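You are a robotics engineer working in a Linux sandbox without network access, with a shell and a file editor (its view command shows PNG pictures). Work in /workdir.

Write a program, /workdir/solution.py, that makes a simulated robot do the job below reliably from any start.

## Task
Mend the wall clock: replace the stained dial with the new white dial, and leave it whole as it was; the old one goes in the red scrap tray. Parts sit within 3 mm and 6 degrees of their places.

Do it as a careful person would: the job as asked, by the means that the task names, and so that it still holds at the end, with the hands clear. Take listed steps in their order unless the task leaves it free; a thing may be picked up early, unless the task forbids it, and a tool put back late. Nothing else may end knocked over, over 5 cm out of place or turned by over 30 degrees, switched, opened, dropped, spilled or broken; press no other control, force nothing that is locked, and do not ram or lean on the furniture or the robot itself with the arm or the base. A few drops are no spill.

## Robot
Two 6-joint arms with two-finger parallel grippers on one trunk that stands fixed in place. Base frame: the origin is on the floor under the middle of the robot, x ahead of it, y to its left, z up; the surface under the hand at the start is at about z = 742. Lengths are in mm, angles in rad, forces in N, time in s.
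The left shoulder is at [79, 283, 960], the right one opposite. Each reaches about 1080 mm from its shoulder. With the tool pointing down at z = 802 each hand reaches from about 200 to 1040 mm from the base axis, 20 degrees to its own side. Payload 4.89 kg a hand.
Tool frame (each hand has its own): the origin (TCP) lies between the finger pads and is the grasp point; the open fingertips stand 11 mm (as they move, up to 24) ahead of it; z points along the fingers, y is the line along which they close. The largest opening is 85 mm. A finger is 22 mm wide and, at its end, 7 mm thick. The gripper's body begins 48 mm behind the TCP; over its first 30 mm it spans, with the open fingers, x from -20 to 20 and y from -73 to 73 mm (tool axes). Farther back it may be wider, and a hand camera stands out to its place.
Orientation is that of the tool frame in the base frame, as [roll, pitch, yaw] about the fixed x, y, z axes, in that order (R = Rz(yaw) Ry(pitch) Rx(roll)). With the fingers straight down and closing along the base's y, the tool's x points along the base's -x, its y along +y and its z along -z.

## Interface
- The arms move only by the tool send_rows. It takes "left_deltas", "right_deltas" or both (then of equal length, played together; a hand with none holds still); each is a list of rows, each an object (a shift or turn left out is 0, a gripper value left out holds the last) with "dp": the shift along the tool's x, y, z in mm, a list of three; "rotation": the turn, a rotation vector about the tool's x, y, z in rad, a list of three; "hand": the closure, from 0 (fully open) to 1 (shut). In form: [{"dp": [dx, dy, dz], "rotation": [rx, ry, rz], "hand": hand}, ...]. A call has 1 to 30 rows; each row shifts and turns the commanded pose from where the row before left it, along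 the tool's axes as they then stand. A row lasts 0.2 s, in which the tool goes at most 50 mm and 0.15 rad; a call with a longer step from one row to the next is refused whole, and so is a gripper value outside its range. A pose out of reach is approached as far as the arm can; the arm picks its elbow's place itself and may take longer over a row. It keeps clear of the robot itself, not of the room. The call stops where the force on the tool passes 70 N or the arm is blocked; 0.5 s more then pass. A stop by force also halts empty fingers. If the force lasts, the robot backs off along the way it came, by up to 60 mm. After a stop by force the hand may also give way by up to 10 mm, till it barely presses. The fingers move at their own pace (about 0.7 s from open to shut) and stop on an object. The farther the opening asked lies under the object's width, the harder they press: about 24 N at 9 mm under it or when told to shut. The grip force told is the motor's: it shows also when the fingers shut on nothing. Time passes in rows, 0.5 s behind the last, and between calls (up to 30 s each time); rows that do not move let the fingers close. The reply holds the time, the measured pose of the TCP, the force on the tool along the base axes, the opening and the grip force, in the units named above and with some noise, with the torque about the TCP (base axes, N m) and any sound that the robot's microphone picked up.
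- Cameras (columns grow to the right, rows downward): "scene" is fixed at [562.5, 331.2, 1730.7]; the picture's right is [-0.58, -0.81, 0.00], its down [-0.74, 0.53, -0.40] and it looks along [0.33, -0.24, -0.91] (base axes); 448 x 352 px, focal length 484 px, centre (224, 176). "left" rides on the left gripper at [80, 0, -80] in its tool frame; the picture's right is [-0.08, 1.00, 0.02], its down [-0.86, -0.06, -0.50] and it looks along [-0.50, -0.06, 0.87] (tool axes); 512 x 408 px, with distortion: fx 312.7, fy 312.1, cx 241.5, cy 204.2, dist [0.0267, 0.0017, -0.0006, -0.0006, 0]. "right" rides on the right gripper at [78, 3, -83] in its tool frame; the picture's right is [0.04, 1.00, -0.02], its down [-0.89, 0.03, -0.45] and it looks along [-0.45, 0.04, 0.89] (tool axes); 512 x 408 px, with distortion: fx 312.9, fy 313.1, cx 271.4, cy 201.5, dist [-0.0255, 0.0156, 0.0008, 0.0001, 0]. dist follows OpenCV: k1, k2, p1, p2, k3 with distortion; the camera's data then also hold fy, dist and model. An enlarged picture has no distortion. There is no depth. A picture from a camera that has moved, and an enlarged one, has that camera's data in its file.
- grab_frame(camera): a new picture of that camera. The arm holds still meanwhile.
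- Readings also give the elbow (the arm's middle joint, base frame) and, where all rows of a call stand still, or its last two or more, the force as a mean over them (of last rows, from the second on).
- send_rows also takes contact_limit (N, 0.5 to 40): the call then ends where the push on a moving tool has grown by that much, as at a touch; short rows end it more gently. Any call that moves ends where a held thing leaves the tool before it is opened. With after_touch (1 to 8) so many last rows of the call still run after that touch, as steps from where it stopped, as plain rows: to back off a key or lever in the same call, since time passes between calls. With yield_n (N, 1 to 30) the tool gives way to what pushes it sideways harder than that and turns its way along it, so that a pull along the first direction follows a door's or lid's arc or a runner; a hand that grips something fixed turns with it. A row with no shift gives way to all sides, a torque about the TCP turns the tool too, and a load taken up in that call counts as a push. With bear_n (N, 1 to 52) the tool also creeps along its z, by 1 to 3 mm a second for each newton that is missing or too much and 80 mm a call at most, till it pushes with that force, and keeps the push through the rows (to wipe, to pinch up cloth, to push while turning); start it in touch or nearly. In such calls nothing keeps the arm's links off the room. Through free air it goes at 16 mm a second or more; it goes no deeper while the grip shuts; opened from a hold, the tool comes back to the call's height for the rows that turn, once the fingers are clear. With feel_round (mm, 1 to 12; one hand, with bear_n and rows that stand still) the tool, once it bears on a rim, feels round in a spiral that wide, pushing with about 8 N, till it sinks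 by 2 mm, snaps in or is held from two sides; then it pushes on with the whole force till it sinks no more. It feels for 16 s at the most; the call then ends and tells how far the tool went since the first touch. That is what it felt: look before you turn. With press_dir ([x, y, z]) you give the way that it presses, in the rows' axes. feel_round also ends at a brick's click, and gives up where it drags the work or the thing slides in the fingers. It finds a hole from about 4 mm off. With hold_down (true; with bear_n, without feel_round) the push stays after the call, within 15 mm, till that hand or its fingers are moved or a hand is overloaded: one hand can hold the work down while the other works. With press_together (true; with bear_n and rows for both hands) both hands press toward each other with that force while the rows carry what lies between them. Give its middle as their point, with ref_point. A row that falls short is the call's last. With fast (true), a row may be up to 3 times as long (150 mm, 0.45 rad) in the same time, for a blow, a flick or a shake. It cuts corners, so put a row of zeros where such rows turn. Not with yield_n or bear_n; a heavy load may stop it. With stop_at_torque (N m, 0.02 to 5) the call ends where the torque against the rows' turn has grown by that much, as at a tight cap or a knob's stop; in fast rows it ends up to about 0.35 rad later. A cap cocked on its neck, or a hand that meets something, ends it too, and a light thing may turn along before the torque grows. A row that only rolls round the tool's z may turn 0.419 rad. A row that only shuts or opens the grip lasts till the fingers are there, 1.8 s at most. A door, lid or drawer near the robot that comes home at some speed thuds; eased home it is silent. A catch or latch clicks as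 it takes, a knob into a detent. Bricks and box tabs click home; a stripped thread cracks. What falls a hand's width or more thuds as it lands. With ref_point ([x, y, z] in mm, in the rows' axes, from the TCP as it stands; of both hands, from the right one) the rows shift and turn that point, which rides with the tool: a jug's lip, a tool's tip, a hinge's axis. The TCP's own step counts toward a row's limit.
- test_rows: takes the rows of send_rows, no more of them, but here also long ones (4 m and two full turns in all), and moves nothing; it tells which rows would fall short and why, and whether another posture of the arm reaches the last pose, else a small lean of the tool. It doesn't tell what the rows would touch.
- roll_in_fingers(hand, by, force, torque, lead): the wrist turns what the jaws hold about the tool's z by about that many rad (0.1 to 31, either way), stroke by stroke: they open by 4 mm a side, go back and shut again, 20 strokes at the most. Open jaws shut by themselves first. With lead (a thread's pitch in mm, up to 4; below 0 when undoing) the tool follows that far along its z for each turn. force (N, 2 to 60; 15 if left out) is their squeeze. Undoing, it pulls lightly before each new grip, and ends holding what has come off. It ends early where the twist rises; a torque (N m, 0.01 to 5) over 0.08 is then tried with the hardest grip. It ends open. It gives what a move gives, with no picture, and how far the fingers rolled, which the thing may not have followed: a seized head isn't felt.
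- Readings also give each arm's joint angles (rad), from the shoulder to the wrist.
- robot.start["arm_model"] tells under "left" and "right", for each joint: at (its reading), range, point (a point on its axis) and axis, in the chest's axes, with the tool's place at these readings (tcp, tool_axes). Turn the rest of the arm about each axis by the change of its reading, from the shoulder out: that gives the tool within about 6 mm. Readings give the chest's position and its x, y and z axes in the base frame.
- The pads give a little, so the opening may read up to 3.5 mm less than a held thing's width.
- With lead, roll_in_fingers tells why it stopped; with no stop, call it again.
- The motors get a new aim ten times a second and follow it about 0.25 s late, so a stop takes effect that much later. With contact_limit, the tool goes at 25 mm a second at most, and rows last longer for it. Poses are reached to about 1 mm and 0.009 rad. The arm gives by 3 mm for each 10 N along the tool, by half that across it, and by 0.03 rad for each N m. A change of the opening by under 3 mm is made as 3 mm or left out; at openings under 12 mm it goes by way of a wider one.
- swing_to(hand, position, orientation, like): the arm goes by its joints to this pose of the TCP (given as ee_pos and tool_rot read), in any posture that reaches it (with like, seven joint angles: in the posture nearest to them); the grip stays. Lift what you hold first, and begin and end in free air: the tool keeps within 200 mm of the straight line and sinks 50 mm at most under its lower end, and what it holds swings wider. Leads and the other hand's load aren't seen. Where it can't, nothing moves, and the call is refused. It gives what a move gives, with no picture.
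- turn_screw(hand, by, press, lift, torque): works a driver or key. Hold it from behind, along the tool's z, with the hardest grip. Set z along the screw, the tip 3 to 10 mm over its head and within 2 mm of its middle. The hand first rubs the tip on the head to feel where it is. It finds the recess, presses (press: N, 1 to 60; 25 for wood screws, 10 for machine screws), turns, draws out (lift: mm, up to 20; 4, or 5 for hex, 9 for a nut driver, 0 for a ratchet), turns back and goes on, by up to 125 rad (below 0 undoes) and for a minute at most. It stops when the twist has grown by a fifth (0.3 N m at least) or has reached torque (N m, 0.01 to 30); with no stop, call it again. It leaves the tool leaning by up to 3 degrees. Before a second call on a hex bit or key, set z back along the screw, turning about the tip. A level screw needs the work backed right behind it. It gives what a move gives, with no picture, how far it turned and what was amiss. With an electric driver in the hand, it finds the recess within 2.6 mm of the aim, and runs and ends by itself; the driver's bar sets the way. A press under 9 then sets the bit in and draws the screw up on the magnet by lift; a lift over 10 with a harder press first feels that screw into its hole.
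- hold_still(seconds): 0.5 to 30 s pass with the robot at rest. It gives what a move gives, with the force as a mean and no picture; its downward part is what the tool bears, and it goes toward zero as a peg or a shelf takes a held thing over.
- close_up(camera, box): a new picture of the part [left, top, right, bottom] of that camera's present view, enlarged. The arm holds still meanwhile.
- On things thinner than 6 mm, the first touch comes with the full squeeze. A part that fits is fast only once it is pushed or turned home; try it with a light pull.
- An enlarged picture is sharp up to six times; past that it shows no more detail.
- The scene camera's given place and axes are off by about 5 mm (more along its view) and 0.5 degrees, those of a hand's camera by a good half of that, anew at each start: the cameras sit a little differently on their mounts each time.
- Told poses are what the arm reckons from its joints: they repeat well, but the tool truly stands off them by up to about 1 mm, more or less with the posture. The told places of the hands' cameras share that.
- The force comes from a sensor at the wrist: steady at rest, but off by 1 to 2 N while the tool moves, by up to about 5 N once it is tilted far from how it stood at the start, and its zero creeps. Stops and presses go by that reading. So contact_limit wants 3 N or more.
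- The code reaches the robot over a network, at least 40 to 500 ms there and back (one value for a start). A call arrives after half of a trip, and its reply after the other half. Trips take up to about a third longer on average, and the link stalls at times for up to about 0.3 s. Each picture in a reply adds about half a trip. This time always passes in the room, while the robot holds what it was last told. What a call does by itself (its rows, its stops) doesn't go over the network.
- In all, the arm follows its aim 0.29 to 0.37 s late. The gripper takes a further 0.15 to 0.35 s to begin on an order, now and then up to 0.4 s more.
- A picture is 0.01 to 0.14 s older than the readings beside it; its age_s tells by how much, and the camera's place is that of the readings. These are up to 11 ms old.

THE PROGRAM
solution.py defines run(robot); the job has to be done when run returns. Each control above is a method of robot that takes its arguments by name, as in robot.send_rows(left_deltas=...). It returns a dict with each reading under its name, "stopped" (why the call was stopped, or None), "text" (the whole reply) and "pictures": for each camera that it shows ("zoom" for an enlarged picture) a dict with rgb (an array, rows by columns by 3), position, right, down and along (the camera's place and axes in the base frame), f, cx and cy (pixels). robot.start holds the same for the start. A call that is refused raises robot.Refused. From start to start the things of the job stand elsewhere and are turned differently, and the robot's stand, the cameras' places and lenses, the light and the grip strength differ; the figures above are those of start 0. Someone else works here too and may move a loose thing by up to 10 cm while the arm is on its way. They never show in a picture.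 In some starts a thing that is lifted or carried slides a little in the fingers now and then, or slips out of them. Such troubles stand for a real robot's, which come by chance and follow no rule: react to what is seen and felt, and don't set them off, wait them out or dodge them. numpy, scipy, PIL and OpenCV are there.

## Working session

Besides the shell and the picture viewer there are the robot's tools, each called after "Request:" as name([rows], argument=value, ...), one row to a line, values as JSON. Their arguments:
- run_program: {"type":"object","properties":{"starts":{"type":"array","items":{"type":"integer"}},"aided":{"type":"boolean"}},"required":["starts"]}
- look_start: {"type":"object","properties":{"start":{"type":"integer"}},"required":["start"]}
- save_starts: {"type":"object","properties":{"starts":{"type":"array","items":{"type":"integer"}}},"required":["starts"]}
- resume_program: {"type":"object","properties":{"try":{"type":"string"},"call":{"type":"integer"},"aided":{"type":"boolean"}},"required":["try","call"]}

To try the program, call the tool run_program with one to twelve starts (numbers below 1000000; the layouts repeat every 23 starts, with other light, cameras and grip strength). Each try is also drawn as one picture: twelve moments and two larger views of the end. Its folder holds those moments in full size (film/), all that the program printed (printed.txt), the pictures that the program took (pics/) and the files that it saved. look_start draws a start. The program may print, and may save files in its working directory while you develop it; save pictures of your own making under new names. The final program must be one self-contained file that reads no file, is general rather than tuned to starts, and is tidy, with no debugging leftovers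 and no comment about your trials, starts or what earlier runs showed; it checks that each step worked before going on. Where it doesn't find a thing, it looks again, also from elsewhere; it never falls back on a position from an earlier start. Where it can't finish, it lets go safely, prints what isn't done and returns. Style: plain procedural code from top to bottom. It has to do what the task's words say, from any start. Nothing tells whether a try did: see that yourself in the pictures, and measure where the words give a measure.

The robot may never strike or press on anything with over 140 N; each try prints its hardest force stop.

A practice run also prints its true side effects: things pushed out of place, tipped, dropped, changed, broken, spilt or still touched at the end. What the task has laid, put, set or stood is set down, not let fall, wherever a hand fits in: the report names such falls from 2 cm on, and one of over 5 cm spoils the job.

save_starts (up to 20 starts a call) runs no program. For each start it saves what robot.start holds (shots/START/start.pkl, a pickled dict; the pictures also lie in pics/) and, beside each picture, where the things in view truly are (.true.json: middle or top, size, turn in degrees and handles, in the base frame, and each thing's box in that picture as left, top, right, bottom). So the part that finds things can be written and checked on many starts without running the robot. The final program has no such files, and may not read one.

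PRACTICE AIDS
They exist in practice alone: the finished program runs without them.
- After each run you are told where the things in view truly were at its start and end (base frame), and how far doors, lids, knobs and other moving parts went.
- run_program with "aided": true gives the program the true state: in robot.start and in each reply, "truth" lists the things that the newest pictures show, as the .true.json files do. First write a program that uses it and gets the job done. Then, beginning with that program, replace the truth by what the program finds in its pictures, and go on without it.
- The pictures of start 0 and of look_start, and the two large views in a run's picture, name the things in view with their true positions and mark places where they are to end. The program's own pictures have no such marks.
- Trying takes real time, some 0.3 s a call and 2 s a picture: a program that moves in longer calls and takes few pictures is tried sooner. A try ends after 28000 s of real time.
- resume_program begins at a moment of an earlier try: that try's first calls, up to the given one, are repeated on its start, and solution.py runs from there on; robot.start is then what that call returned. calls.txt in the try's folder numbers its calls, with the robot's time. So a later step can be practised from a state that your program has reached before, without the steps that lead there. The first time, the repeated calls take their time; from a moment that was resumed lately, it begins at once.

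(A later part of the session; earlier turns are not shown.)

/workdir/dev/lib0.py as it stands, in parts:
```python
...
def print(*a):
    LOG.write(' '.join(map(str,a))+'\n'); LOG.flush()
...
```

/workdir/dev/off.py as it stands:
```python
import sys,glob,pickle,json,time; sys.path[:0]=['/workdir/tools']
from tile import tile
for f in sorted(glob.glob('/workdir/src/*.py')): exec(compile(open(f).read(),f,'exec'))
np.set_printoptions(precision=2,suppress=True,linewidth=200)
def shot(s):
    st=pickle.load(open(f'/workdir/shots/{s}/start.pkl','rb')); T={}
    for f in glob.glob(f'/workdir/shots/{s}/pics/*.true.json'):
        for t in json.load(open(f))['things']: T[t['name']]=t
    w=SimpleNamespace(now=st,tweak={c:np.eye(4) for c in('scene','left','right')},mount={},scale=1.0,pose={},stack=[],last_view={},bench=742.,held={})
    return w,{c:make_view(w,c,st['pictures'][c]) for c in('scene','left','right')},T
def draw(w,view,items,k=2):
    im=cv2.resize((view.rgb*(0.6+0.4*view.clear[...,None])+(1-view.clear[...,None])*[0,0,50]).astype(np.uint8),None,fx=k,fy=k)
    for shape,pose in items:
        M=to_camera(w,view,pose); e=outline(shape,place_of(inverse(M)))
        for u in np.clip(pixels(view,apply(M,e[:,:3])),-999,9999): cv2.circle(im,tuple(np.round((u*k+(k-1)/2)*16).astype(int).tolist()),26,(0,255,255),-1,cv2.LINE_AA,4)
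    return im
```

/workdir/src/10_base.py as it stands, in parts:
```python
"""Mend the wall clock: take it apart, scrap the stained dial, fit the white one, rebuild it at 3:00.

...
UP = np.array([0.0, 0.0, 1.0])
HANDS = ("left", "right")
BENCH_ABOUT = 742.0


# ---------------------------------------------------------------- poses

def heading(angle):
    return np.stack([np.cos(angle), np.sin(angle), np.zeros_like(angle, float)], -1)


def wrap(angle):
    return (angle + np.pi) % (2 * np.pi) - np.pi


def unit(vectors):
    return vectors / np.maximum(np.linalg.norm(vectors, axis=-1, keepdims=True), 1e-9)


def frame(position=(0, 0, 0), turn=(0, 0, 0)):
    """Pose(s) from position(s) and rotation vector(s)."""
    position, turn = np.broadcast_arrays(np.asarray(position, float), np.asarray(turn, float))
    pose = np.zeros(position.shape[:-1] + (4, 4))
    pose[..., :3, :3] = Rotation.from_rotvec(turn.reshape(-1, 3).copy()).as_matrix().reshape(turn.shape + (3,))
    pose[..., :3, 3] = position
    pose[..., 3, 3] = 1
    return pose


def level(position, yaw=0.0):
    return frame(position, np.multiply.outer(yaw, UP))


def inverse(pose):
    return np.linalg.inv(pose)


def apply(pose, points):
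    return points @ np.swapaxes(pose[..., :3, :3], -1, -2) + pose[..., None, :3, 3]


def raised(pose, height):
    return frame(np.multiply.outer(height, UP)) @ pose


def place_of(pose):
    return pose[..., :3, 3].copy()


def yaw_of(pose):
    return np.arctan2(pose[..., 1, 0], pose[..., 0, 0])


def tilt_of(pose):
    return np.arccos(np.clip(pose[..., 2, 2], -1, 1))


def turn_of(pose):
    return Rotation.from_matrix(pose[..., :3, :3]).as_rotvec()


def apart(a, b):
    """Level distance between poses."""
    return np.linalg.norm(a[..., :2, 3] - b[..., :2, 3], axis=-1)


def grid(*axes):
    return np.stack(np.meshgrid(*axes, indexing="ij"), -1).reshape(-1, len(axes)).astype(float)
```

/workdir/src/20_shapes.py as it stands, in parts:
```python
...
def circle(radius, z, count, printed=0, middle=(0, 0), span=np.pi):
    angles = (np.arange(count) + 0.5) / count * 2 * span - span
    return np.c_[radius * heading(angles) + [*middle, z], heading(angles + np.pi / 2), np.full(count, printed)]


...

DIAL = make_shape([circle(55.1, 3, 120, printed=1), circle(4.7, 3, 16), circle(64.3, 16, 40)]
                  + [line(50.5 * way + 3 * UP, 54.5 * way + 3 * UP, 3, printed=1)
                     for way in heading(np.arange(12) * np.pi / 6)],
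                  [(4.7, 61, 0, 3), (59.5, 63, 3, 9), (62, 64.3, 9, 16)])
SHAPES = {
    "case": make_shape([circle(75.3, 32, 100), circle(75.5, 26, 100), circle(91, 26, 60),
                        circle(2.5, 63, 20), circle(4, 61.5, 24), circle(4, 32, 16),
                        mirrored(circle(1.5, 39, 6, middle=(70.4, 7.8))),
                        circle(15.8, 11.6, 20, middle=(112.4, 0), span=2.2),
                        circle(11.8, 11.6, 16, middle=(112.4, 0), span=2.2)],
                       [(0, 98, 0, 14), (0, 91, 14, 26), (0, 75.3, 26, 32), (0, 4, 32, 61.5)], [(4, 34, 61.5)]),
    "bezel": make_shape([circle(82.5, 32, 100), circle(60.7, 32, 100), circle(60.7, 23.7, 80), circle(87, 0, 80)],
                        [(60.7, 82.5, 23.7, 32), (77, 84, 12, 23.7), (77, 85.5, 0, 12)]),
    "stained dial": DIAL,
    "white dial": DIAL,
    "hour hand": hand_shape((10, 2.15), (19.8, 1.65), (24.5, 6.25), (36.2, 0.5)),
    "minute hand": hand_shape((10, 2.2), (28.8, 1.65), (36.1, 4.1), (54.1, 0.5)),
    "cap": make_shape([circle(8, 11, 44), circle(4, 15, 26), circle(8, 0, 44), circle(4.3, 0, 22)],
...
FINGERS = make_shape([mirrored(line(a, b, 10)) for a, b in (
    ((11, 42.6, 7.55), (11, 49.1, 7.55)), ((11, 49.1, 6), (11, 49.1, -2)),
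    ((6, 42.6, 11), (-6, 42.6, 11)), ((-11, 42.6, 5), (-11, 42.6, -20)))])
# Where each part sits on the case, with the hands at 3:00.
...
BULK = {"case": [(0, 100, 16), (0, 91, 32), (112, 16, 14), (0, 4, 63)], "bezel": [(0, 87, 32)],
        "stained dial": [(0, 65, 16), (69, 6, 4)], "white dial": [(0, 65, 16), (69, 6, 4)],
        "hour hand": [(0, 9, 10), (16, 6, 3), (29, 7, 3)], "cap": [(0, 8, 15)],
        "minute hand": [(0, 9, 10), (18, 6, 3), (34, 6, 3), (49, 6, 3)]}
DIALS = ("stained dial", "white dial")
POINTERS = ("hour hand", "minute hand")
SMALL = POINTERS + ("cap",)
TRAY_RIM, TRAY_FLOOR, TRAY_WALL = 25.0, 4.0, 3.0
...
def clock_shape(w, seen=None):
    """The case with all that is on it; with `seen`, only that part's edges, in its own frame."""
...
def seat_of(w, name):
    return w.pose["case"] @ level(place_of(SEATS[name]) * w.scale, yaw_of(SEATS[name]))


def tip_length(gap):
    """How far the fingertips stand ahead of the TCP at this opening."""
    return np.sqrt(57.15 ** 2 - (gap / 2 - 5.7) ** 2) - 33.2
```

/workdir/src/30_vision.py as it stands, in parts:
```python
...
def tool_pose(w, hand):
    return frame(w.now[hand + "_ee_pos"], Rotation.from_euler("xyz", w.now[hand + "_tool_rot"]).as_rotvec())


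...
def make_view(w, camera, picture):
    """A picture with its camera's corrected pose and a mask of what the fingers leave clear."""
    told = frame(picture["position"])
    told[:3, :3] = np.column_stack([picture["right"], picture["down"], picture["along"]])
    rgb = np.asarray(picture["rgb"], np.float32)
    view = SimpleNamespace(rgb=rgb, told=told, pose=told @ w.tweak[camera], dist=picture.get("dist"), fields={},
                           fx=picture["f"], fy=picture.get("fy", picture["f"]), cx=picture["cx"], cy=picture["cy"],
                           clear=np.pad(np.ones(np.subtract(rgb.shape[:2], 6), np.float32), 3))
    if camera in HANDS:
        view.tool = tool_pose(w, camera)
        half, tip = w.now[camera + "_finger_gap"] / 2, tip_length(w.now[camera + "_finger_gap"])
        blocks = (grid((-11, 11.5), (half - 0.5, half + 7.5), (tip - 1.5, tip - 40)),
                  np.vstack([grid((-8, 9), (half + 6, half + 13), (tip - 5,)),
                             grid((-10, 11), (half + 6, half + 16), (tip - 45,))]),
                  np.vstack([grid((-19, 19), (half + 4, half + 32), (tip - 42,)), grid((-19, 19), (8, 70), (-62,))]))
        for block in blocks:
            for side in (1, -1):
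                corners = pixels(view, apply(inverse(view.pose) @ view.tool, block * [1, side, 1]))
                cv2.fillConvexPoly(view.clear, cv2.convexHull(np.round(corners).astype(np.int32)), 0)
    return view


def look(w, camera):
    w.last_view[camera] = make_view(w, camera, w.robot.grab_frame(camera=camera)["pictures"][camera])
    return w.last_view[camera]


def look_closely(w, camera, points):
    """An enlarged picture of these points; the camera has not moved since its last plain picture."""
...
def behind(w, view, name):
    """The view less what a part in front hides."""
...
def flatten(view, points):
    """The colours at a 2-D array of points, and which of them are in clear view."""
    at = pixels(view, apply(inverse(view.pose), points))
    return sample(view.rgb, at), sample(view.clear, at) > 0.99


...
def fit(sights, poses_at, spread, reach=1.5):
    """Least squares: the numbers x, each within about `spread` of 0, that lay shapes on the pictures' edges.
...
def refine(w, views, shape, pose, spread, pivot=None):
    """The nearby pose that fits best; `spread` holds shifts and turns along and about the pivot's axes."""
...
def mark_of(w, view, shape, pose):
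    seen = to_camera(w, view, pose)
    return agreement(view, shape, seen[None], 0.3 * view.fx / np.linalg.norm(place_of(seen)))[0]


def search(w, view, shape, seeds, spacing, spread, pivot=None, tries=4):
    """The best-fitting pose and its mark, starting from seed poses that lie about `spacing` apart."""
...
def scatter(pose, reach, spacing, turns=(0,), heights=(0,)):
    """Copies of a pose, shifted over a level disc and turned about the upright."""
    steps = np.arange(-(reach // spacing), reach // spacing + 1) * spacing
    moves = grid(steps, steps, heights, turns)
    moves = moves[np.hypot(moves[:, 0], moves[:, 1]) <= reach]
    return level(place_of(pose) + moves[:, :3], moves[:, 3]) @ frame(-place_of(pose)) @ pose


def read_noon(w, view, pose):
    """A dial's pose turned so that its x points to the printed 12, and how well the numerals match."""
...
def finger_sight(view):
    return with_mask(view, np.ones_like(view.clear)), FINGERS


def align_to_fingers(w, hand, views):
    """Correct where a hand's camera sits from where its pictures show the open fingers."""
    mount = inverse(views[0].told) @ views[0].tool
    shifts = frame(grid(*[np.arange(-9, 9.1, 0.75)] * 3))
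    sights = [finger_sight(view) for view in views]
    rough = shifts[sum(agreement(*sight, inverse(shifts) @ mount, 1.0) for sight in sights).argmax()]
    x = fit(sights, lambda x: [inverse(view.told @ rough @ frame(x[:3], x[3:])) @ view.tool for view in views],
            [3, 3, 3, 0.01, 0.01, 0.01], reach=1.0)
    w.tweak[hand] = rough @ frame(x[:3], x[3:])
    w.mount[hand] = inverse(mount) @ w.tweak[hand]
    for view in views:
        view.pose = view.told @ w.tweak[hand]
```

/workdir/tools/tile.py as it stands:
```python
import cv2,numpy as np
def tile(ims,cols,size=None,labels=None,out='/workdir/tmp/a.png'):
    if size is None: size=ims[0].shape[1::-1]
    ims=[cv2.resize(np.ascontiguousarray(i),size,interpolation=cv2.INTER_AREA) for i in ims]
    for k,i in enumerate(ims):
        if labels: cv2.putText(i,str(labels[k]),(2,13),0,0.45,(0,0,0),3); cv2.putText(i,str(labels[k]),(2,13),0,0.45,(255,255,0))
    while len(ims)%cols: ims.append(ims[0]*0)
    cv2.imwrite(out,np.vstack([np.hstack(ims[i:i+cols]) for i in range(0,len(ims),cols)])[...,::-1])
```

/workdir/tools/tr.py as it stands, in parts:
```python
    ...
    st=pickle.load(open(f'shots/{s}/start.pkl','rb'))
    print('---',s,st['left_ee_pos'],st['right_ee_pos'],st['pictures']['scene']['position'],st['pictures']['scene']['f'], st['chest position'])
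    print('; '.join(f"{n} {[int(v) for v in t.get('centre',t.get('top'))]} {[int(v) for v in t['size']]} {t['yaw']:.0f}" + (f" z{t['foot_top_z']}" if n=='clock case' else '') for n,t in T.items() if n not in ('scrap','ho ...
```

```bash
cd /workdir; python3 - <<'E'
import re
s=open('src/20_shapes.py').read()
s=s.replace("""[circle(82.5, 32, 100), circle(60.7, 32, 100), circle(60.7, 23.7, 80), circle(87, 0, 80)],
                        [(60.7, 82.5, 23.7, 32), (77, 84, 12, 23.7), (77, 85.5, 0, 12)])""","""[circle(85, 29, 100), circle(60.85, 31, 100), circle(60.85, 22.7, 80), circle(86.7, 0, 80)],
                        [(60.85, 75, 29, 31), (60.85, 85, 22.7, 29), (77, 85.4, 10, 22.7), (77, 86.1, 0, 10)])""")
s=s.replace("circle(55.1, 3, 120","circle(55.15, 3, 120")
s=s.replace("""    ((11, 42.6, 7.55), (11, 49.1, 7.55)), ((11, 49.1, 6), (11, 49.1, -2)),
    ((6, 42.6, 11), (-6, 42.6, 11)), ((-11, 42.6, 5), (-11, 42.6, -20)))])""","""    ((11, 42.7, 7.5), (11, 49.2, 7.5)), ((11, 49.2, 6), (11, 49.2, -2)),
    ((6, 42.7, 10.9), (-6, 42.7, 10.9)), ((-11, 42.7, 5), (-11, 42.7, -20)))])""")
open('src/20_shapes.py','w').write(s)
s=open('src/30_vision.py').read()
s=s.replace("""        view.tool = tool_pose(w, camera)
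""","""        view.tool = told @ inverse(w.mount.setdefault(camera, inverse(tool_pose(w, camera)) @ told))
""")
s=s.replace("""    mount = inverse(views[0].told) @ views[0].tool
""","").replace("inverse(shifts) @ mount, 1.0)","inverse(w.mount[hand] @ shifts), 1.0)").replace("""    w.mount[hand] = inverse(mount) @ w.tweak[hand]
""","")
open('src/30_vision.py','w').write(s)
s=open('src/10_base.py').read()
s=s.replace('''BENCH_ABOUT = 742.0

''','''BENCH_ABOUT = 742.0


class Setback(Exception):
    """A step did not work."""

''')
open('src/10_base.py','w').write(s)
E
cat > src/40_map.py <<'E'
# ---------------------------------------------------------------- a map of the bench

CELL = 4.0
MAP_CORNER = np.array([340.0, -700.0])
MAP_CELLS = MAP_CORNER + CELL * np.moveaxis(np.indices((230, 420)), 0, -1)


def map_plane(z):
    return np.dstack([MAP_CELLS, np.full(MAP_CELLS.shape[:2], z)])


def map_value(layer, points):
    index = np.clip(np.round((points[..., :2] - MAP_CORNER) / CELL).astype(int), 0, np.subtract(layer.shape[:2], 1))
    return layer[index[..., 0], index[..., 1]]


def disc(radius):
    count = int(radius / CELL)
    return np.hypot(*np.mgrid[-count:count + 1, -count:count + 1]) <= radius / CELL


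def off_colour(w, view, bench):
    """How each cell differs from the bench's colour (two hues and brightness; 1 is much), and which are in view."""
    colours, seen = flatten(view, map_plane(w.bench))
    red, green, blue = np.moveaxis(np.log(cv2.GaussianBlur(colours, (0, 0), 0.6) + 8), 2, 0)
    tone = np.dstack([(red - green) / 0.10, (blue - green) / 0.18, (red + green) / 0.7])
    x, y = np.moveaxis(MAP_CELLS - place_of(w.pose["case"])[:2], 2, 0) / 400
    near = seen & bench & (np.hypot(x, y) > 0.3) & (np.abs(x + 0.1) < 0.35) & (np.abs(y) < 1)
    if near.sum() < 500:
        return tone * 0, seen & False
    tone -= np.median(tone[near], axis=0)
    terms = np.dstack([x * 0 + 1, x, y, x * y, y * y])
    shading = 0
    for _ in range(5):
        plain = seen & bench & (np.abs(tone - shading).max(2) < 0.7)
        shading = terms @ np.linalg.solve(terms[plain].T @ terms[plain] + 50 * np.eye(5), terms[plain].T @ tone[plain])
    return tone - shading, seen


def strongest_border(tones, middles, inward, extent):
    """Of lines through `middles` with normals `inward`, the one where the bench's colour ends most clearly."""
    points = middles[:, None] + extent[:, None] * np.cross(UP, inward)[:, None]
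    inside, outside = points + 8 * inward[:, None], points - 8 * inward[:, None]
    total = 0
    for tone, seen in tones:
        weight = map_value(seen, inside) * map_value(seen, outside) * map_value(np.exp(-(tone ** 2).sum(2) / 4), inside)
        change = np.clip(map_value(tone, outside) - map_value(tone, inside), -2, 2)
        total = total + np.linalg.norm((weight[..., None] * change).sum(1), axis=1)
    best = total.argmax()
    return inward[best], inward[best] @ middles[best]


def inside_border(border, points):
    return points[..., :2] @ border[0][:2] - border[1]


def map_bench(w, views):
    """Find the bench's front edge, its end at the wall, and what else stands on it."""
    clock = place_of(w.pose["case"])
    tones = [off_colour(w, view, np.abs(MAP_CELLS[..., 0] - clock[0]) < 170) for view in views]
    lines = grid(np.arange(115, 440, 3), np.radians(np.arange(-24, 24.1, 0.75)))
    w.front = strongest_border(tones, clock - lines[:, :1] * heading(lines[:, 1]), heading(lines[:, 1]), np.arange(-480, 420, 12))
    left, distances = np.cross(UP, w.front[0]), np.arange(300, 850, 3)[:, None]
    w.wall = strongest_border(tones, clock + distances * left, np.tile(-left, (len(distances), 1)),
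                              np.arange(10 - inside_border(w.front, clock), 330, 6))
    bench = np.minimum(inside_border(w.front, MAP_CELLS), inside_border(w.wall, MAP_CELLS)) > 8
    votes = np.zeros(bench.shape)
    for view in views:
        tone, seen = off_colour(w, view, bench)
        other = ndimage.binary_closing((np.abs(tone).max(2) > 1) & seen & bench, disc(6))
        votes += seen * np.where(ndimage.binary_fill_holes(other), 1.0, -0.9)
    w.clutter = np.zeros(bench.shape)
    other = (votes > 0) & ~ndimage.binary_dilation(terrain(w) > w.bench, disc(14))
    w.clutter = np.maximum(50.0 * ndimage.binary_opening(other, disc(16)), 280.0 * ndimage.binary_opening(other, disc(56)))


def bulk_of(w, name, poses):
    """A part's cylinders at these poses: the middles of their bases, their radii and their heights."""
    x, radii, heights = np.array(BULK[name], float).T * w.scale
    return apply(poses, np.outer(x, [1, 0, 0])), radii, heights


def terrain(w, without=()):
    """The height of whatever stands on each cell, but for the named things."""
    heights = w.bench + w.clutter
    for name, pose in w.pose.items():
        if name in without:
            continue
        if name == "tray":
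            covered = (np.abs(apply(inverse(pose), map_plane(0))[..., :2]) < w.tray_size / 2 + 4).all(2)
            heights = np.maximum(heights, covered * (w.bench + TRAY_RIM))
            continue
        for middle, radius, height in zip(*bulk_of(w, name, pose)):
            covered = np.linalg.norm(MAP_CELLS - middle[:2], axis=2) < radius + 3
            heights = np.maximum(heights, covered * (middle[2] + max(0, height * pose[2, 2]) + radius * np.sin(tilt_of(pose))))
    return heights


def parking_places(w, name, turns, count=60):
    """Free places on the bench to set a part down, with a cost for each."""
    room = CELL * ndimage.distance_transform_edt(terrain(w, [name]) <= w.bench)
    spots = grid(MAP_CELLS[::3, 0, 0], MAP_CELLS[0, ::3, 1], [w.bench], yaw_of(w.pose[name]) + np.array(turns))
    poses = level(spots[:, :3], spots[:, 3])
    middles, radii, _ = bulk_of(w, name, poses)
    gap = (map_value(room, middles) - radii).min(1)
    front, wall = inside_border(w.front, spots), inside_border(w.wall, spots)
    reach = np.min([np.linalg.norm(spots[:, :2] - w.shoulder[hand][:2], axis=1)
                    for hand in (HANDS if name in DIALS else [w.main])], axis=0)
    costs = (apart(poses, w.pose["case"]) / 200 + np.maximum(0, (55 if name in SMALL else 30) - gap) / 15
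             + np.maximum(0, 95 - front) / 20 + np.maximum(0, reach - 860) / 30 + np.maximum(0, 240 - wall) / 60)
    costs[(gap < 6) | (front < 45) | (wall < radii[0] + 40)] = np.inf
    for spot in w.bad_spots:
        costs[apart(poses, spot) < 40] = np.inf
    chosen = []
    while len(chosen) < count and np.isfinite(costs.min()):
        best = costs.argmin()
        chosen.append((poses[best], costs[best]))
        costs[(apart(poses, poses[best]) < 30) & (spots[:, 3] == spots[best, 3])] = np.inf
    if not chosen:
        raise Setback(f"there is no room on the bench for the {name}")
    return tuple(map(np.array, zip(*chosen)))


E
cat > src/50_motion.py <<'E'
# ---------------------------------------------------------------- moving the arms

TOOL_LENGTH, WRIST_LINK, WRIST_OFFSET = 242.0, 100.0, 134.0
LONGEST_SPAN, WIDEST_ROLL = 806.0, 2.95
SIDE = {"left": 1, "right": -1}
FINGERS_DOWN = frame(turn=(np.pi, 0, 0))


def posture(w, hand, tools):
    """For tool poses: how far the arm stretches, the last joint's angle, and where the forearm ends."""
    x, z = tools[..., :3, 0], tools[..., :3, 2]
    wrist = place_of(tools) - TOOL_LENGTH * z - w.shoulder[hand]
    offset = SIDE[hand] * WRIST_OFFSET
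    pan = np.arctan2(wrist[..., 1], wrist[..., 0]) + np.arcsin(np.clip(offset / np.hypot(wrist[..., 0], wrist[..., 1]), -1, 1))
    across = heading(pan + np.pi / 2)
    link = unit(np.cross(z, across))
    forearm_end = wrist - WRIST_LINK * link + offset * across
    roll = np.arctan2((np.cross(x, link) * z).sum(-1), -(link * x).sum(-1))
    return np.linalg.norm(forearm_end, axis=-1), roll, forearm_end + w.shoulder[hand]


def gripper_points(gap):
    """Points on the outside of the fingers, the gripper's body and its camera, in the tool frame."""
    half, tip = gap / 2, tip_length(gap)
    points = np.vstack([grid((-11, 0, 11), (half, half + 7), (tip,)), grid((-8, 8), (half + 13,), (tip - 5,)),
                        grid((-19, 19), (half + 4, half + 30), (tip - 44,)), grid((-20, 20), (0, 30, 60 + gap / 7), (-50,)),
                        grid((-42, 42), (-30, 30), (-80,)), grid((62, 84, 106), (-24, 0, 24), (-68,))])
    return np.vstack([points, points * [1, -1, 1]])


def strain(w, hand, tools, gap=None, heights=None):
    """A cost for each tool pose: infinite where it is out of reach, too near the wall or into the terrain."""
    span, roll, forearm_end = posture(w, hand, tools)
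    room = np.minimum(inside_border(w.wall, forearm_end) - 80, inside_border(w.wall, place_of(tools)) - 125)
    costs = np.maximum(0, span - 775) / 25 + np.abs(roll) / 8 + np.maximum(0, np.abs(roll) - 2.5) * 4 + np.maximum(0, 30 - room) / 20
    good = (span < LONGEST_SPAN) & (span > 330) & (np.abs(roll) < WIDEST_ROLL) & (room > 0)
    if heights is not None:
        points = apply(tools[good], gripper_points(gap))
        good[good] = (points[..., 2] > map_value(heights, points) - 1).all(-1)
    return np.where(good, costs, np.inf)


def send(w, hand, rows, **limits):
    w.now = w.robot.send_rows(**{hand + "_deltas": rows}, **limits)
    w.heard += " ".join(row for row in w.now["text"].splitlines() if row.startswith("heard"))
    if w.now["stopped"]:
        w.aim[hand] = tool_pose(w, hand)
    return w.now["stopped"]


def follow(w, hand, poses, step, gap=None, **limits):
    """Take the tool through poses at `step` mm a row. Returns why it stopped short, if it did."""
    poses = np.array([w.aim[hand], *poses])
    legs = inverse(poses[:-1]) @ poses[1:]
    shifts, turns = place_of(legs), turn_of(legs)
    lengths = np.r_[0, np.cumsum(np.maximum(np.linalg.norm(shifts, axis=1) / step, np.linalg.norm(turns, axis=1) / 0.12) + 1e-9)]
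    progress = np.interp(np.linspace(0, lengths[-1], int(np.ceil(lengths[-1])) + 1), lengths, np.arange(len(poses)))
    leg = np.minimum(progress.astype(int), len(legs) - 1)
    path = poses[leg] @ frame((progress - leg)[:, None] * shifts[leg], (progress - leg)[:, None] * turns[leg])
    rows = [{"dp": place_of(row).tolist(), "rotation": turn_of(row).tolist()} for row in inverse(path[:-1]) @ path[1:]]
    if gap is not None:
        rows[0]["hand"] = 1 - gap / 85
        rows += [{}] * (5 - len(rows))
    for first in range(0, len(rows), 29):
        if send(w, hand, rows[first:first + 29] + [{}], **limits):
            return w.now["stopped"]
    w.aim[hand] = poses[-1]
    if np.linalg.norm(place_of(poses[-1]) - w.now[hand + "_ee_pos"]) > 20:
        w.aim[hand] = tool_pose(w, hand)
        return "the arm fell short"
    return None


def move(w, hand, poses, step, gap=None, **limits):
    stopped = follow(w, hand, poses, step, gap, **limits)
    if stopped:
        raise Setback(stopped)


def settle(w, hand, goal):
    """Take out what the arm misses its aim by."""
    for _ in range(3):
        miss = inverse(goal) @ tool_pose(w, hand)
        if np.linalg.norm(place_of(miss)) < 0.45 and np.linalg.norm(turn_of(miss)) < 0.007:
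            return
        w.aim[hand] = goal @ frame(0.8 * place_of(miss), 0.6 * turn_of(miss))
        move(w, hand, [goal], 2)


def set_gap(w, hand, gap):
    send(w, hand, [{"hand": 1 - gap / 85}, {}])
    return w.now[hand + "_finger_gap"]


def route(w, hand, goal, gap):
    """Poses from here to the goal that keep the tool and its load over the terrain and the arm within its range."""
    start = w.aim[hand]
    progress = np.linspace(0, 1, 60)[:, None]
    swing = wrap(yaw_of(goal) - yaw_of(start))
    ways = []
    for turn in (swing, swing - np.copysign(2 * np.pi, swing)):
        lean = turn_of(inverse(level((0, 0, 0), turn) @ start) @ goal)
        way = frame(turn=progress * turn * UP) @ start @ frame(turn=progress * lean)
        way[:, :3, 3] = place_of(start) + progress * (place_of(goal) - place_of(start))
        ways.append(way)
    way = min(ways, key=lambda poses: np.abs(np.diff(posture(w, hand, poses)[1])).sum())
    points = gripper_points(gap)
    if w.held:
        middles, radii, _ = bulk_of(w, w.held, np.eye(4))
        spokes = np.vstack([share * heading(np.arange(0, 6.28, 0.15)) for share in np.linspace(0.1, 1, 7)])
        points = np.vstack([points] + [apply(inverse(w.grip), middle + radius * spokes) for middle, radius in zip(middles, radii)])
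    heights = np.maximum(ndimage.maximum_filter(terrain(w, [w.held]), footprint=disc(14)), w.bench + 25)
    for _ in range(4):
        swept = apply(way, points)
        needed = way[:, 2, 3] + np.maximum(0, (map_value(heights, swept) + 14 - swept[..., 2]).max(1))
        distance = apart(way, start) + 60 * np.abs(np.unwrap(yaw_of(way)) - yaw_of(start))
        way[:, 2, 3] = (needed - 0.7 * np.maximum(0, np.abs(distance[:, None] - distance) - 15)).max(1)
        excess = np.maximum(0, posture(w, hand, way)[0] - LONGEST_SPAN)
        way[:, :2, 3] -= excess[:, None] * unit(way[:, :2, 3] - w.shoulder[hand][:2])
    return [*way, goal]


def rest_pose(w, hand):
    return level((430, 270 * SIDE[hand], BENCH_ABOUT + 320), np.pi) @ FINGERS_DOWN


def rest(w, hand):
    if apart(w.aim[hand], rest_pose(w, hand)) > 5:
        way = route(w, hand, rest_pose(w, hand), w.now[hand + "_finger_gap"])
        move(w, hand, way, 45)


def travel(w, hand, goal, gap=None):
    """Go to a pose in free air, with the other arm out of the way."""
    rest(w, HANDS[1 - HANDS.index(hand)])
    way = route(w, hand, goal, max(gap or 0, w.now[hand + "_finger_gap"]))
    if way[0][2, 3] > w.aim[hand][2, 3] + 8:
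        move(w, hand, way[:1], 15)
    move(w, hand, way, 24 if w.held else 40, gap)


def go_and_see(w, hand, point, distance, yaw=None, lean=0.0, wide=True):
    """Take a hand's camera to where it sees a point from this far, and look."""
    choices = grid(np.radians(np.arange(0, 360, 15)), (-0.6, -0.4, -0.2, 0, 0.2, 0.4), (distance, distance + 40, distance + 90))
    tools = level(point, choices[:, 0]) @ FINGERS_DOWN @ frame(turn=np.outer(choices[:, 1], [0, 1, 0]))
    tools = tools @ frame(-place_of(w.mount[hand]) - np.outer(choices[:, 2], unit(np.array([-0.4, 0, 1]))))
    wanted = yaw_of(w.aim[hand]) if yaw is None else yaw
    costs = (strain(w, hand, tools, 85, terrain(w) + 25) + np.abs(wrap(choices[:, 0] - wanted)) * (0.3 if yaw is None else 2)
             + 2 * np.abs(choices[:, 1] - lean) + (choices[:, 2] - distance) / 50)
    if not np.isfinite(costs.min()):
        raise Setback(f"the {hand} camera cannot get to see {np.round(point)}")
    travel(w, hand, tools[costs.argmin()], 85)
    return look(w, hand)


E
cat > src/60_find.py <<'E'
# ---------------------------------------------------------------- finding things

FLAT = [3, 3, 0.5, 0, 0, 0.1]
FREE = [3, 3, 3, 0.04, 0.04, 0.1]
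GOOD_MARK = 0.5


def set_clock(w, pose):
    change = pose @ inverse(w.pose["case"])
    for name in ["case"] + w.stack:
        w.pose[name] = change @ w.pose[name]


def spot_clock(w, view):
    """Find the clock and its rough size in a picture from afar."""
    eye = place_of(view.pose)
    rise = eye[2] - w.bench
    seeds = scatter(level((820, 100, w.bench)), 520, 6, heights=(-0.05 * rise, 0, 0.05 * rise))
    pose, mark = search(w, view, clock_shape(w), seeds, 6, [4, 4, 0.025 * rise, 0, 0, 0])
    if mark < 0.42:
        return False
    ratio = rise / (eye[2] - pose[2, 3])
    w.scale *= ratio
    w.pose["case"] = level(eye + ratio * (place_of(pose) - eye))
    w.pose.update({name: seat_of(w, name) for name in w.stack})
    return True


def survey_clock(w):
    """Measure the clock's pose and size, the bench's height and the main hand's camera, from several sides."""
    shape, top = clock_shape(w), 50 * UP * w.scale
    sighted = target = place_of(w.pose["case"]) + top
    outward = np.arctan2(*(target - w.shoulder[w.main])[1::-1])
    views, rays = [], []
    for turn, lean, distance in ((0, 0, 230), (1.3, -0.4, 200), (0, -0.4, 200), (-1.5, 0.2, 200), (-0.7, 0, 260), (0.7, 0, 260)):
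        view = go_and_see(w, w.main, target, distance, outward + np.pi + turn, lean)
        pose, mark = search(w, view, shape, scatter(level(target - top), 120, 4, heights=(-12, 0, 12)), 4, [3, 3, 6, 0, 0, 0])
        if mark > 0.42:
            if views and np.linalg.norm(place_of(pose) + top - target) > 25:
                views, rays = [], []
            target = place_of(pose) + top
            views.append(view)
            rays.append(target - place_of(view.pose))
        if len(views) == 4:
            break
    if len(views) < 3:
        raise Setback("the clock was not seen well from near")
    eyes, rays = np.array([place_of(view.pose) for view in views]), np.array(rays)
    *middle, ratio = np.linalg.lstsq(np.c_[np.tile(np.eye(3), (len(views), 1)), -rays.ravel()], eyes.ravel(), rcond=None)[0]
    w.scale *= ratio
    foot = np.array(middle) - top * ratio
    noon, _ = max((read_noon(w, view, level(foot + 32 * UP * w.scale)) for view in views), key=lambda result: result[1])
    pose = level(foot, yaw_of(noon))

    def poses_at(x):
        cameras = [inverse(view.told @ w.tweak[w.main] @ frame(x[5:8], x[8:])) for view in views]
        clock = pose @ level(x[:3], x[3]) @ np.diag([w.scale + x[4]] * 3 + [1])
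        return [camera @ clock for camera in cameras] + [camera @ view.tool for camera, view in zip(cameras, views)]

    x = fit([(view, shape) for view in views] + [finger_sight(view) for view in views], poses_at,
            [5, 5, 5, 0.05, 0.03, 2, 2, 2, 0.01, 0.01, 0.01], reach=2.5)
    w.tweak[w.main] = w.tweak[w.main] @ frame(x[5:8], x[8:])
    w.scale += x[4]
    w.pose["case"] = pose @ level(x[:3], x[3])
    w.pose.update({name: seat_of(w, name) for name in w.stack})
    w.bench = w.pose["case"][2, 3]
    for view in views:
        view.pose = view.told @ w.tweak[w.main]
    if min(mark_of(w, view, shape, w.pose["case"]) for view in views) < GOOD_MARK:
        raise Setback("the pictures of the clock do not agree")


def align_scene_camera(w, view):
    """Shift the scene camera's place so that it sees the clock where it was measured."""
    seeds = scatter(w.pose["case"], 36, 4, heights=(-15, 0, 15))
    pose, mark = search(w, view, clock_shape(w), seeds, 4, [3, 3, 6, 0, 0, 0], tries=1)
    if mark > 0.42:
        view.pose = frame(place_of(w.pose["case"]) - place_of(pose)) @ view.pose
        w.tweak["scene"] = inverse(view.told) @ view.pose


def track_clock(w, views):
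    """Update the clock's pose from these pictures, the first of them a wide one."""
    shape, pose = clock_shape(w), w.pose["case"]
    for reach, spacing, turns in ((6, 2, (0,)), (130, 4, (0,))):
        pose, mark = search(w, views[0], shape, scatter(w.pose["case"], reach, spacing, turns), spacing,
                            [2, 2, 0.1, 0, 0, 0.01], tries=1 + reach // 50)
        if mark > 0.42:
            break
    else:
        return False
    if apart(pose, w.pose["case"]) > 3:
        turned = scatter(pose, 0, 1, np.arange(-0.8, 0.8, 0.01))
        pose = turned[np.argmax([mark_of(w, views[0], shape, each) for each in turned])]
    pose[2, 3] = w.bench
    set_clock(w, refine(w, views, shape, pose, [1, 1, 0.1, 0, 0, 0.01]))
    return True


def red_footprint(w, view, points):
    """For points on the bench: 1 where the red tray may stand, -1 where it does not, 0 where that is hidden."""
    red, other = True, False
    for height in (TRAY_FLOOR, TRAY_RIM):
        colours, seen = flatten(view, points + height * UP)
        colours = cv2.GaussianBlur(colours, (0, 0), 0.8) + 4
        paleness = colours[..., 1] / colours[..., 0]
        reddish = (paleness < min(0.62, 0.8 * np.percentile(paleness[seen], 70) if seen.any() else 0)) & (colours[..., 2] > 0.62 * colours[..., 1])
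        red, other = red & reddish & seen, other | (~reddish & seen)
    return red.astype(np.float32) - other


def spot_tray(w, view):
    red = ndimage.binary_opening(ndimage.binary_fill_holes(red_footprint(w, view, map_plane(w.bench)) > 0), disc(8))
    labels, count = ndimage.label(red)
    if not count:
        return False
    cells = MAP_CELLS[labels == 1 + np.bincount(labels.ravel())[1:].argmax()]
    middle, size, degrees = cv2.minAreaRect(cells.astype(np.float32))
    if min(size) < 130 * w.scale or max(size) > 260 or len(cells) * CELL ** 2 < 0.9 * size[0] * size[1]:
        return False
    w.pose["tray"], w.tray_size = level((*middle, w.bench), np.radians(degrees)), np.array(size)
    return True


def track_tray(w, view):
    """Update the tray's pose from a picture that shows part of it."""
    steps = np.arange(-260, 261, 2.0)
    shifts = grid(steps, steps, [0]).reshape(len(steps), -1, 3)
    results = []
    for turn in np.radians(np.arange(-45, 46, 2.5)):
        pose = w.pose["tray"] @ level((0, 0, 0), turn)
        footprint = red_footprint(w, view, apply(pose, shifts))
        cover = ndimage.uniform_filter(footprint, 2 * np.round(w.tray_size / 4 - 0.5) + 1, mode="constant")
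        merit = cover - 1e-4 * np.linalg.norm(shifts, axis=2) - 0.02 * abs(turn)
        results.append((merit.max(), pose @ frame(shifts.reshape(-1, 3)[merit.argmax()])))
    merit, pose = max(results, key=lambda result: result[0])
    if merit > 0.08:
        w.pose["tray"] = pose
    return merit > 0.08


def is_white(w, view, pose):
    """Whether the dial at this pose has the white face."""
    colours, seen = flatten(view, apply(pose, (np.arange(12, 30, 2)[:, None, None] * heading(np.arange(0, 6.28, 0.2)) + 3 * UP) * w.scale))
    return seen.any() and np.median(colours[seen][:, 2] / (colours[seen][:, 0] + 1)) > 0.68


def finish_dial(w, view, name, pose, spread):
    """A dial's pose with its 12 read off the numerals, or None if this is not that dial."""
    pose, match = read_noon(w, view, pose)
    if match < 0.3 or is_white(w, view, pose) != (name == "white dial"):
        return None
    return refine(w, [view], DIAL, pose, spread)


def spot_white_dial(w, camera):
    """Find the white dial: enlarge the palest round patches in a camera's picture till one shows its face."""
    colours, seen = flatten(w.last_view[camera], map_plane(w.bench + 6))
    pale, seen = np.log(colours[..., 2] + 10) * seen, seen.astype(np.float32)
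    inner, around = (cv2.filter2D(np.dstack([pale, seen]), -1, kernel / kernel.sum()) for kernel in
                     (disc(52), disc(96) & ~np.pad(disc(76), 5)))
    merit = (inner[..., 0] / (inner[..., 1] + 1e-3) - around[..., 0] / (around[..., 1] + 1e-3)) * (inner[..., 1] > 0.7) * (around[..., 1] > 0.3)
    merit[np.linalg.norm(MAP_CELLS - place_of(w.pose["case"])[:2], axis=2) < 150] = 0
    for _ in range(3):
        spot = level((*MAP_CELLS.reshape(-1, 2)[merit.argmax()], w.bench))
        merit[np.linalg.norm(MAP_CELLS - place_of(spot)[:2], axis=2) < 80] = 0
        view = look_closely(w, camera, apply(spot, grid((-75, 75), (-75, 75), [0])))
        pose, mark = search(w, view, DIAL, scatter(spot, 24, 2), 2, [3, 3, 5, 0, 0, 0])
        pose = finish_dial(w, view, "white dial", pose, FLAT) if mark > 0.4 else None
        if pose is not None:
            w.pose["white dial"] = level((*pose[:2, 3], w.bench), yaw_of(pose))
            return True
    return False


def corners_of(w, name, pose, margin):
    middles, radii, heights = bulk_of(w, name, np.eye(4))
    return apply(pose, grid((-radii[0] - margin, (middles[:, 0] + radii).max()), (-radii[0] - margin, radii[0] + margin), (0, heights[0])))


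def find_lying(w, hand, view, name):
    """Update the pose of a loose part from a wide picture, near its last place or farther off."""
    last, shape = w.pose[name], SHAPES[name]
    spacing = 2 if name in SMALL else 3
    on_bench = level((*last[:2, 3], w.bench), yaw_of(last))
    for start, reach, turn in ((last, 14, 0.2), (on_bench, 130, 0.8), (on_bench, 200, 3.1)):
        turns = np.arange(-turn, turn + 0.01, 0.2) if name in POINTERS else (0,)
        pose, mark = search(w, view, shape, scatter(start, reach, spacing, turns), spacing, FLAT[:5] + [0.1 * (name in POINTERS)])
        if mark < 0.42:
            continue
        near = view
        if name in SMALL:
            near = look_closely(w, hand, corners_of(w, name, pose, 8))
            pose = refine(w, [near], shape, pose, FLAT[:5] + [0.1 * (name in POINTERS)])
        elif name in DIALS:
            pose = finish_dial(w, view, name, pose, FLAT)
        if pose is not None and mark_of(w, near, shape, pose) > GOOD_MARK:
            w.pose[name] = pose
            return True
    return False


def locate(w, hand, name):
    """Find a part or the tray: from where the hand is, then from other places."""
    def found(view):
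        if name == "tray":
            return track_tray(w, view)
        return track_clock(w, [view]) if name in ["case"] + w.stack else find_lying(w, hand, view, name)

    if found(look(w, hand)):
        return
    spot = np.array([*w.pose[name][:2, 3], w.bench])
    for distance, yaw in ((280, np.pi), (260, np.pi / 2), (260, -np.pi / 2), (380, np.pi)):
        if found(go_and_see(w, hand, spot, distance, yaw)):
            return
    raise Setback(f"the {name} was not found")


def measure_grip(w, view):
    """Update how the held part sits in the fingers."""
    name, pose = w.held, view.tool @ inverse(w.grip)
    axis = w.grip[2, :3]
    pivot = view.tool @ frame((0, 0, 19), (0, np.arctan2(axis[0], axis[2]), 0))
    if name in SMALL:
        turns = np.arange(-0.3, 0.31, 0.1) if name in POINTERS else [0]
        slips = grid(np.arange(-9, 9.1, 1.5), [0], np.arange(-6, 6.1, 2), [0], np.arange(-0.6, 0.61, 0.15), turns)
        spacing, spread = 1.5, [1.5, 0.4, 1.5, 0.01, 0.1, 0.1 * (name in POINTERS)]
    else:
        slips = grid(np.arange(-12, 13, 4), [0], (-4, 0, 4), (-0.08, 0, 0.08), np.arange(-0.6, 0.61, 0.075), (-0.06, 0, 0.06))
        spacing, spread = 3, [2, 1, 2, 0.04, 0.05, 0.04]
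    seeds = pivot @ frame(slips[:, :3], slips[:, 3:]) @ inverse(pivot) @ pose
    found, mark = search(w, view, SHAPES[name], seeds, spacing, spread, pivot)
    if name in DIALS:
        found = finish_dial(w, view, name, found, FREE)
    elif name not in POINTERS:
        found = found @ level((0, 0, 0), yaw_of(inverse(found) @ pose))
    if found is None or mark < 0.42:
        raise Setback(f"the {name} is not to be seen in the fingers")
    w.pose[name], w.grip = found, inverse(found) @ view.tool


def take_stock(w):
    """Find the clock, the white dial and the tray, and map the bench."""
    first = {hand: make_view(w, hand, w.robot.start["pictures"][hand]) for hand in HANDS}
    for hand in HANDS:
        move(w, hand, [rest_pose(w, hand)], 40, 85)
    for hand in HANDS:
        align_to_fingers(w, hand, [first[hand], look(w, hand)])
    if not any(spot_clock(w, look(w, camera)) for camera in ("scene", *HANDS)):
        raise Setback("the clock was not found")
    w.main = min(HANDS, key=lambda hand: np.linalg.norm(place_of(w.pose["case"]) - w.shoulder[hand]))
    map_bench(w, [*w.last_view.values(), *first.values()])
    survey_clock(w)
    rest(w, w.main)
    align_scene_camera(w, look(w, "scene"))
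    views = [w.last_view["scene"], *first.values(), *(look(w, hand) for hand in HANDS)]
    for name in ("tray", "white dial"):
        for camera, aside in (("scene", 0), ("left", 280), ("right", -280), ("left", 0), ("right", -450)):
            if camera in HANDS:
                go_and_see(w, camera, place_of(w.pose["case"]) + [40, aside, 0], 420, np.pi)
            if spot_tray(w, w.last_view[camera]) if name == "tray" else spot_white_dial(w, camera):
                break
        else:
            raise Setback(f"the {name} was not found")
    map_bench(w, views)


E
cat > src/70_task.py <<'E'
# ---------------------------------------------------------------- handling parts

WALL_FLARE = 0.195
WIDTH = {"bezel": 25.0, "cap": 16.0, "hour hand": 18.0, "minute hand": 18.0, "stained dial": 3.0, "white dial": 3.0}


def opening(w, name):
    return 13.0 if name in DIALS else WIDTH[name] * w.scale + 14


def pinches(places, yaws, rolls, leans, depth):
    """Tool poses whose pads, however they lean, are centred on `places` and reach `depth` below them."""
    side, slant = np.where(leans < 0, -1.0, 1.0), np.maximum(np.abs(leans), 1e-6)
    ahead = np.minimum(21 * np.cos(slant) - np.maximum(0, depth - 21 * np.sin(slant)) * np.tan(slant), depth / np.tan(slant))
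    low_corner = np.c_[-side * (ahead - depth * np.tan(slant)) / 2, 0 * side, np.full(len(side), -depth)]
    return (level(places, yaws) @ frame(turn=np.outer(rolls, [1, 0, 0])) @ frame(low_corner) @ FINGERS_DOWN
            @ frame(turn=np.outer(leans, [0, 1, 0])) @ frame(np.outer(side, [10.5, 0, 0])))


def grips_for(w, name):
    """The ways to hold a part, as tool poses in its frame, with a cost for each."""
    s = w.scale
    if name in SMALL:
        askew = (0, -0.35, 0.35) if name in POINTERS else np.arange(-2, 4) * np.pi / 6
        end, askew, leans = grid((0, np.pi), askew, (0, -0.15, 0.15, -0.3, 0.3)).T
        top = (10 if name in POINTERS else 11) * s
        grips = pinches(top * UP, end + askew, 0 * leans, leans, top - 1.6)
        costs = 6 * np.abs(leans) + 2.0 * (askew != 0) + 0.6 * (end == 0)
    else:
        leans = [0] if name == "bezel" else (-0.3, -0.15, 0, 0.2, 0.4, 0.6, 0.8)
        where, side, leans = grid(np.radians(np.arange(30, 331, 10)), (-1, 1), leans).T
        radius, top, depth, flare = (73.2, 30, 11, 0) if name == "bezel" else (63.4, 16, 13 * s - 1.5, WALL_FLARE)
        grips = pinches((radius * heading(where) + top * UP) * s, where + side * np.pi / 2, side * flare, leans, depth)
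        costs = 1.5 * leans ** 2 + 2 * np.maximum(0, -leans)
    return grips @ frame((0, 0, -tip_length(WIDTH[name] * s))), costs


def tray_places(w, grips):
    """Poses of the old dial in the tray that leave room for its tab and the outer finger: by turn and by grip."""
    turns = level((0, 0, 0), np.radians(np.arange(0, 360, 10)))[:, None]
    dial = np.vstack([65 * heading(np.radians(np.arange(0, 360, 10))), grid([75], (-6, 6), [0])]) * w.scale
    finger = apply(grips, grid((-11, 11), (-20, 20), (0, 20)))
    points = apply(turns, np.concatenate([np.tile(dial, (len(grips), 1, 1)), finger], 1))[..., :2]
    room = (w.tray_size - 2 * TRAY_WALL - np.ptp(points, axis=2)).min(-1) / 2
    middles = np.concatenate([-(points.min(2) + points.max(2)) / 2, np.full(room.shape + (1,), TRAY_FLOOR)], -1)
    return w.pose["tray"] @ frame(middles) @ turns, np.maximum(0, min(12, room.max()) - room) / 3


def places_for(w, name, goal, grips):
    """The part's possible poses at a goal ("clock", "tray" or "bench"), by place and by grip, and their costs."""
    if goal == "tray":
        return tray_places(w, grips)
    if goal == "clock":
        poses, costs = seat_of(w, name)[None], np.zeros(1)
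    else:
        poses, costs = parking_places(w, name, (0, -0.8, 0.8), 150)
        costs = costs + np.abs(wrap(yaw_of(poses) - yaw_of(w.pose[name])))
    return np.repeat(poses[:, None], len(grips), 1), np.repeat(costs[:, None], len(grips), 1)


def reach_costs(w, hand, name, tools, among):
    """The cost of working at these tool poses and just above them; `among` is where the part is or goes."""
    near = {"clock": ["case"] + w.stack, "tray": ["tray"], "bench": []}[among]
    return strain(w, hand, tools, opening(w, name), terrain(w, [name] + near)) / 2 + strain(w, hand, raised(tools, 60)) / 2


def whereabouts(w, name):
    if apart(w.pose[name], w.pose["case"]) < 80 * w.scale:
        return "clock"
    inside = np.abs(place_of(inverse(w.pose["tray"]) @ w.pose[name])[:2]) < w.tray_size / 2
    return "tray" if inside.all() else "bench"


def plan_move(w, name, goal):
    """Choose the hand, the grip and the place for taking a part to its goal.

    Where no grip serves both ends, the plan leads to a place on the bench from which one does."""
    grips, grip_costs = grips_for(w, name)
    hands = HANDS if name in DIALS else [w.main]
    places, place_costs = places_for(w, name, goal, grips)
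    taking = {hand: grip_costs + (hand != w.main) + reach_costs(w, hand, name, w.pose[name] @ grips, whereabouts(w, name))
              for hand in HANDS}
    leaving = {hand: place_costs + reach_costs(w, hand, name, places @ grips, goal) for hand in hands}
    plans = []
    for hand in hands:
        costs = taking[hand] + leaving[hand]
        place, grip = np.unravel_index(costs.argmin(), costs.shape)
        plans.append((costs.min(), hand, grips[grip], goal, places[place, grip]))
    if min(plan[0] for plan in plans) > (5 if name in DIALS else 1e6):
        stops, stop_costs = parking_places(w, name, np.radians(np.arange(0, 360, 30)), 600)
        there = {hand: reach_costs(w, hand, name, stops[:, None] @ grips, "bench") for hand in HANDS}
        onward = np.min([(there[hand] + grip_costs + (hand != w.main) + leaving[hand].min(0)).min(1) for hand in hands], axis=0)
        for hand in HANDS:
            costs = 2 + taking[hand] + there[hand] + (stop_costs + np.minimum(onward, 30))[:, None]
            place, grip = np.unravel_index(costs.argmin(), costs.shape)
            plans.append((costs.min(), hand, grips[grip], "bench", stops[place]))
    cost, *plan = min(plans, key=lambda each: each[0])
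    if not np.isfinite(cost):
        raise Setback(f"no grip takes the {name} to the {goal}")
    return plan


def holding(w, hand):
    gap = w.now[hand + "_finger_gap"]
    return 0.7 < gap < 8 if w.held in DIALS else abs(gap - WIDTH[w.held] * w.scale) < 4


def pick_up(w, name, goal):
    """Take a part and lift it clear. Returns the hand, and the goal and place that the grip was chosen for."""
    for _ in range(4):
        hand, grip, next_goal, place = plan_move(w, name, goal)
        expected = w.pose[name] @ grip
        travel(w, hand, raised(expected, 55), opening(w, name) + (16 if name in SMALL else 0))
        locate(w, hand, name)
        tool = w.pose[name] @ grip
        if apart(tool, w.aim[hand]) < 15 and np.linalg.norm(turn_of(inverse(tool) @ w.aim[hand])) < 0.15 and np.isfinite(strain(w, hand, tool)):
            break
    else:
        raise Setback(f"the {name} was never where it had been seen")
    move(w, hand, [raised(tool, 45), raised(tool, 20)], 10, opening(w, name))
    settle(w, hand, raised(tool, 20))
    if follow(w, hand, [tool], 4, contact_limit=5) and w.now[hand + "_ee_pos"][2] > tool[2, 3] + 2.5:
        raise Setback(f"the fingers met something above the {name}")
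    w.held, w.heard = name, ""
    set_gap(w, hand, 0)
    w.grip = inverse(w.pose[name]) @ tool_pose(w, hand)
    if not holding(w, hand):
        w.held = None
        set_gap(w, hand, opening(w, name))
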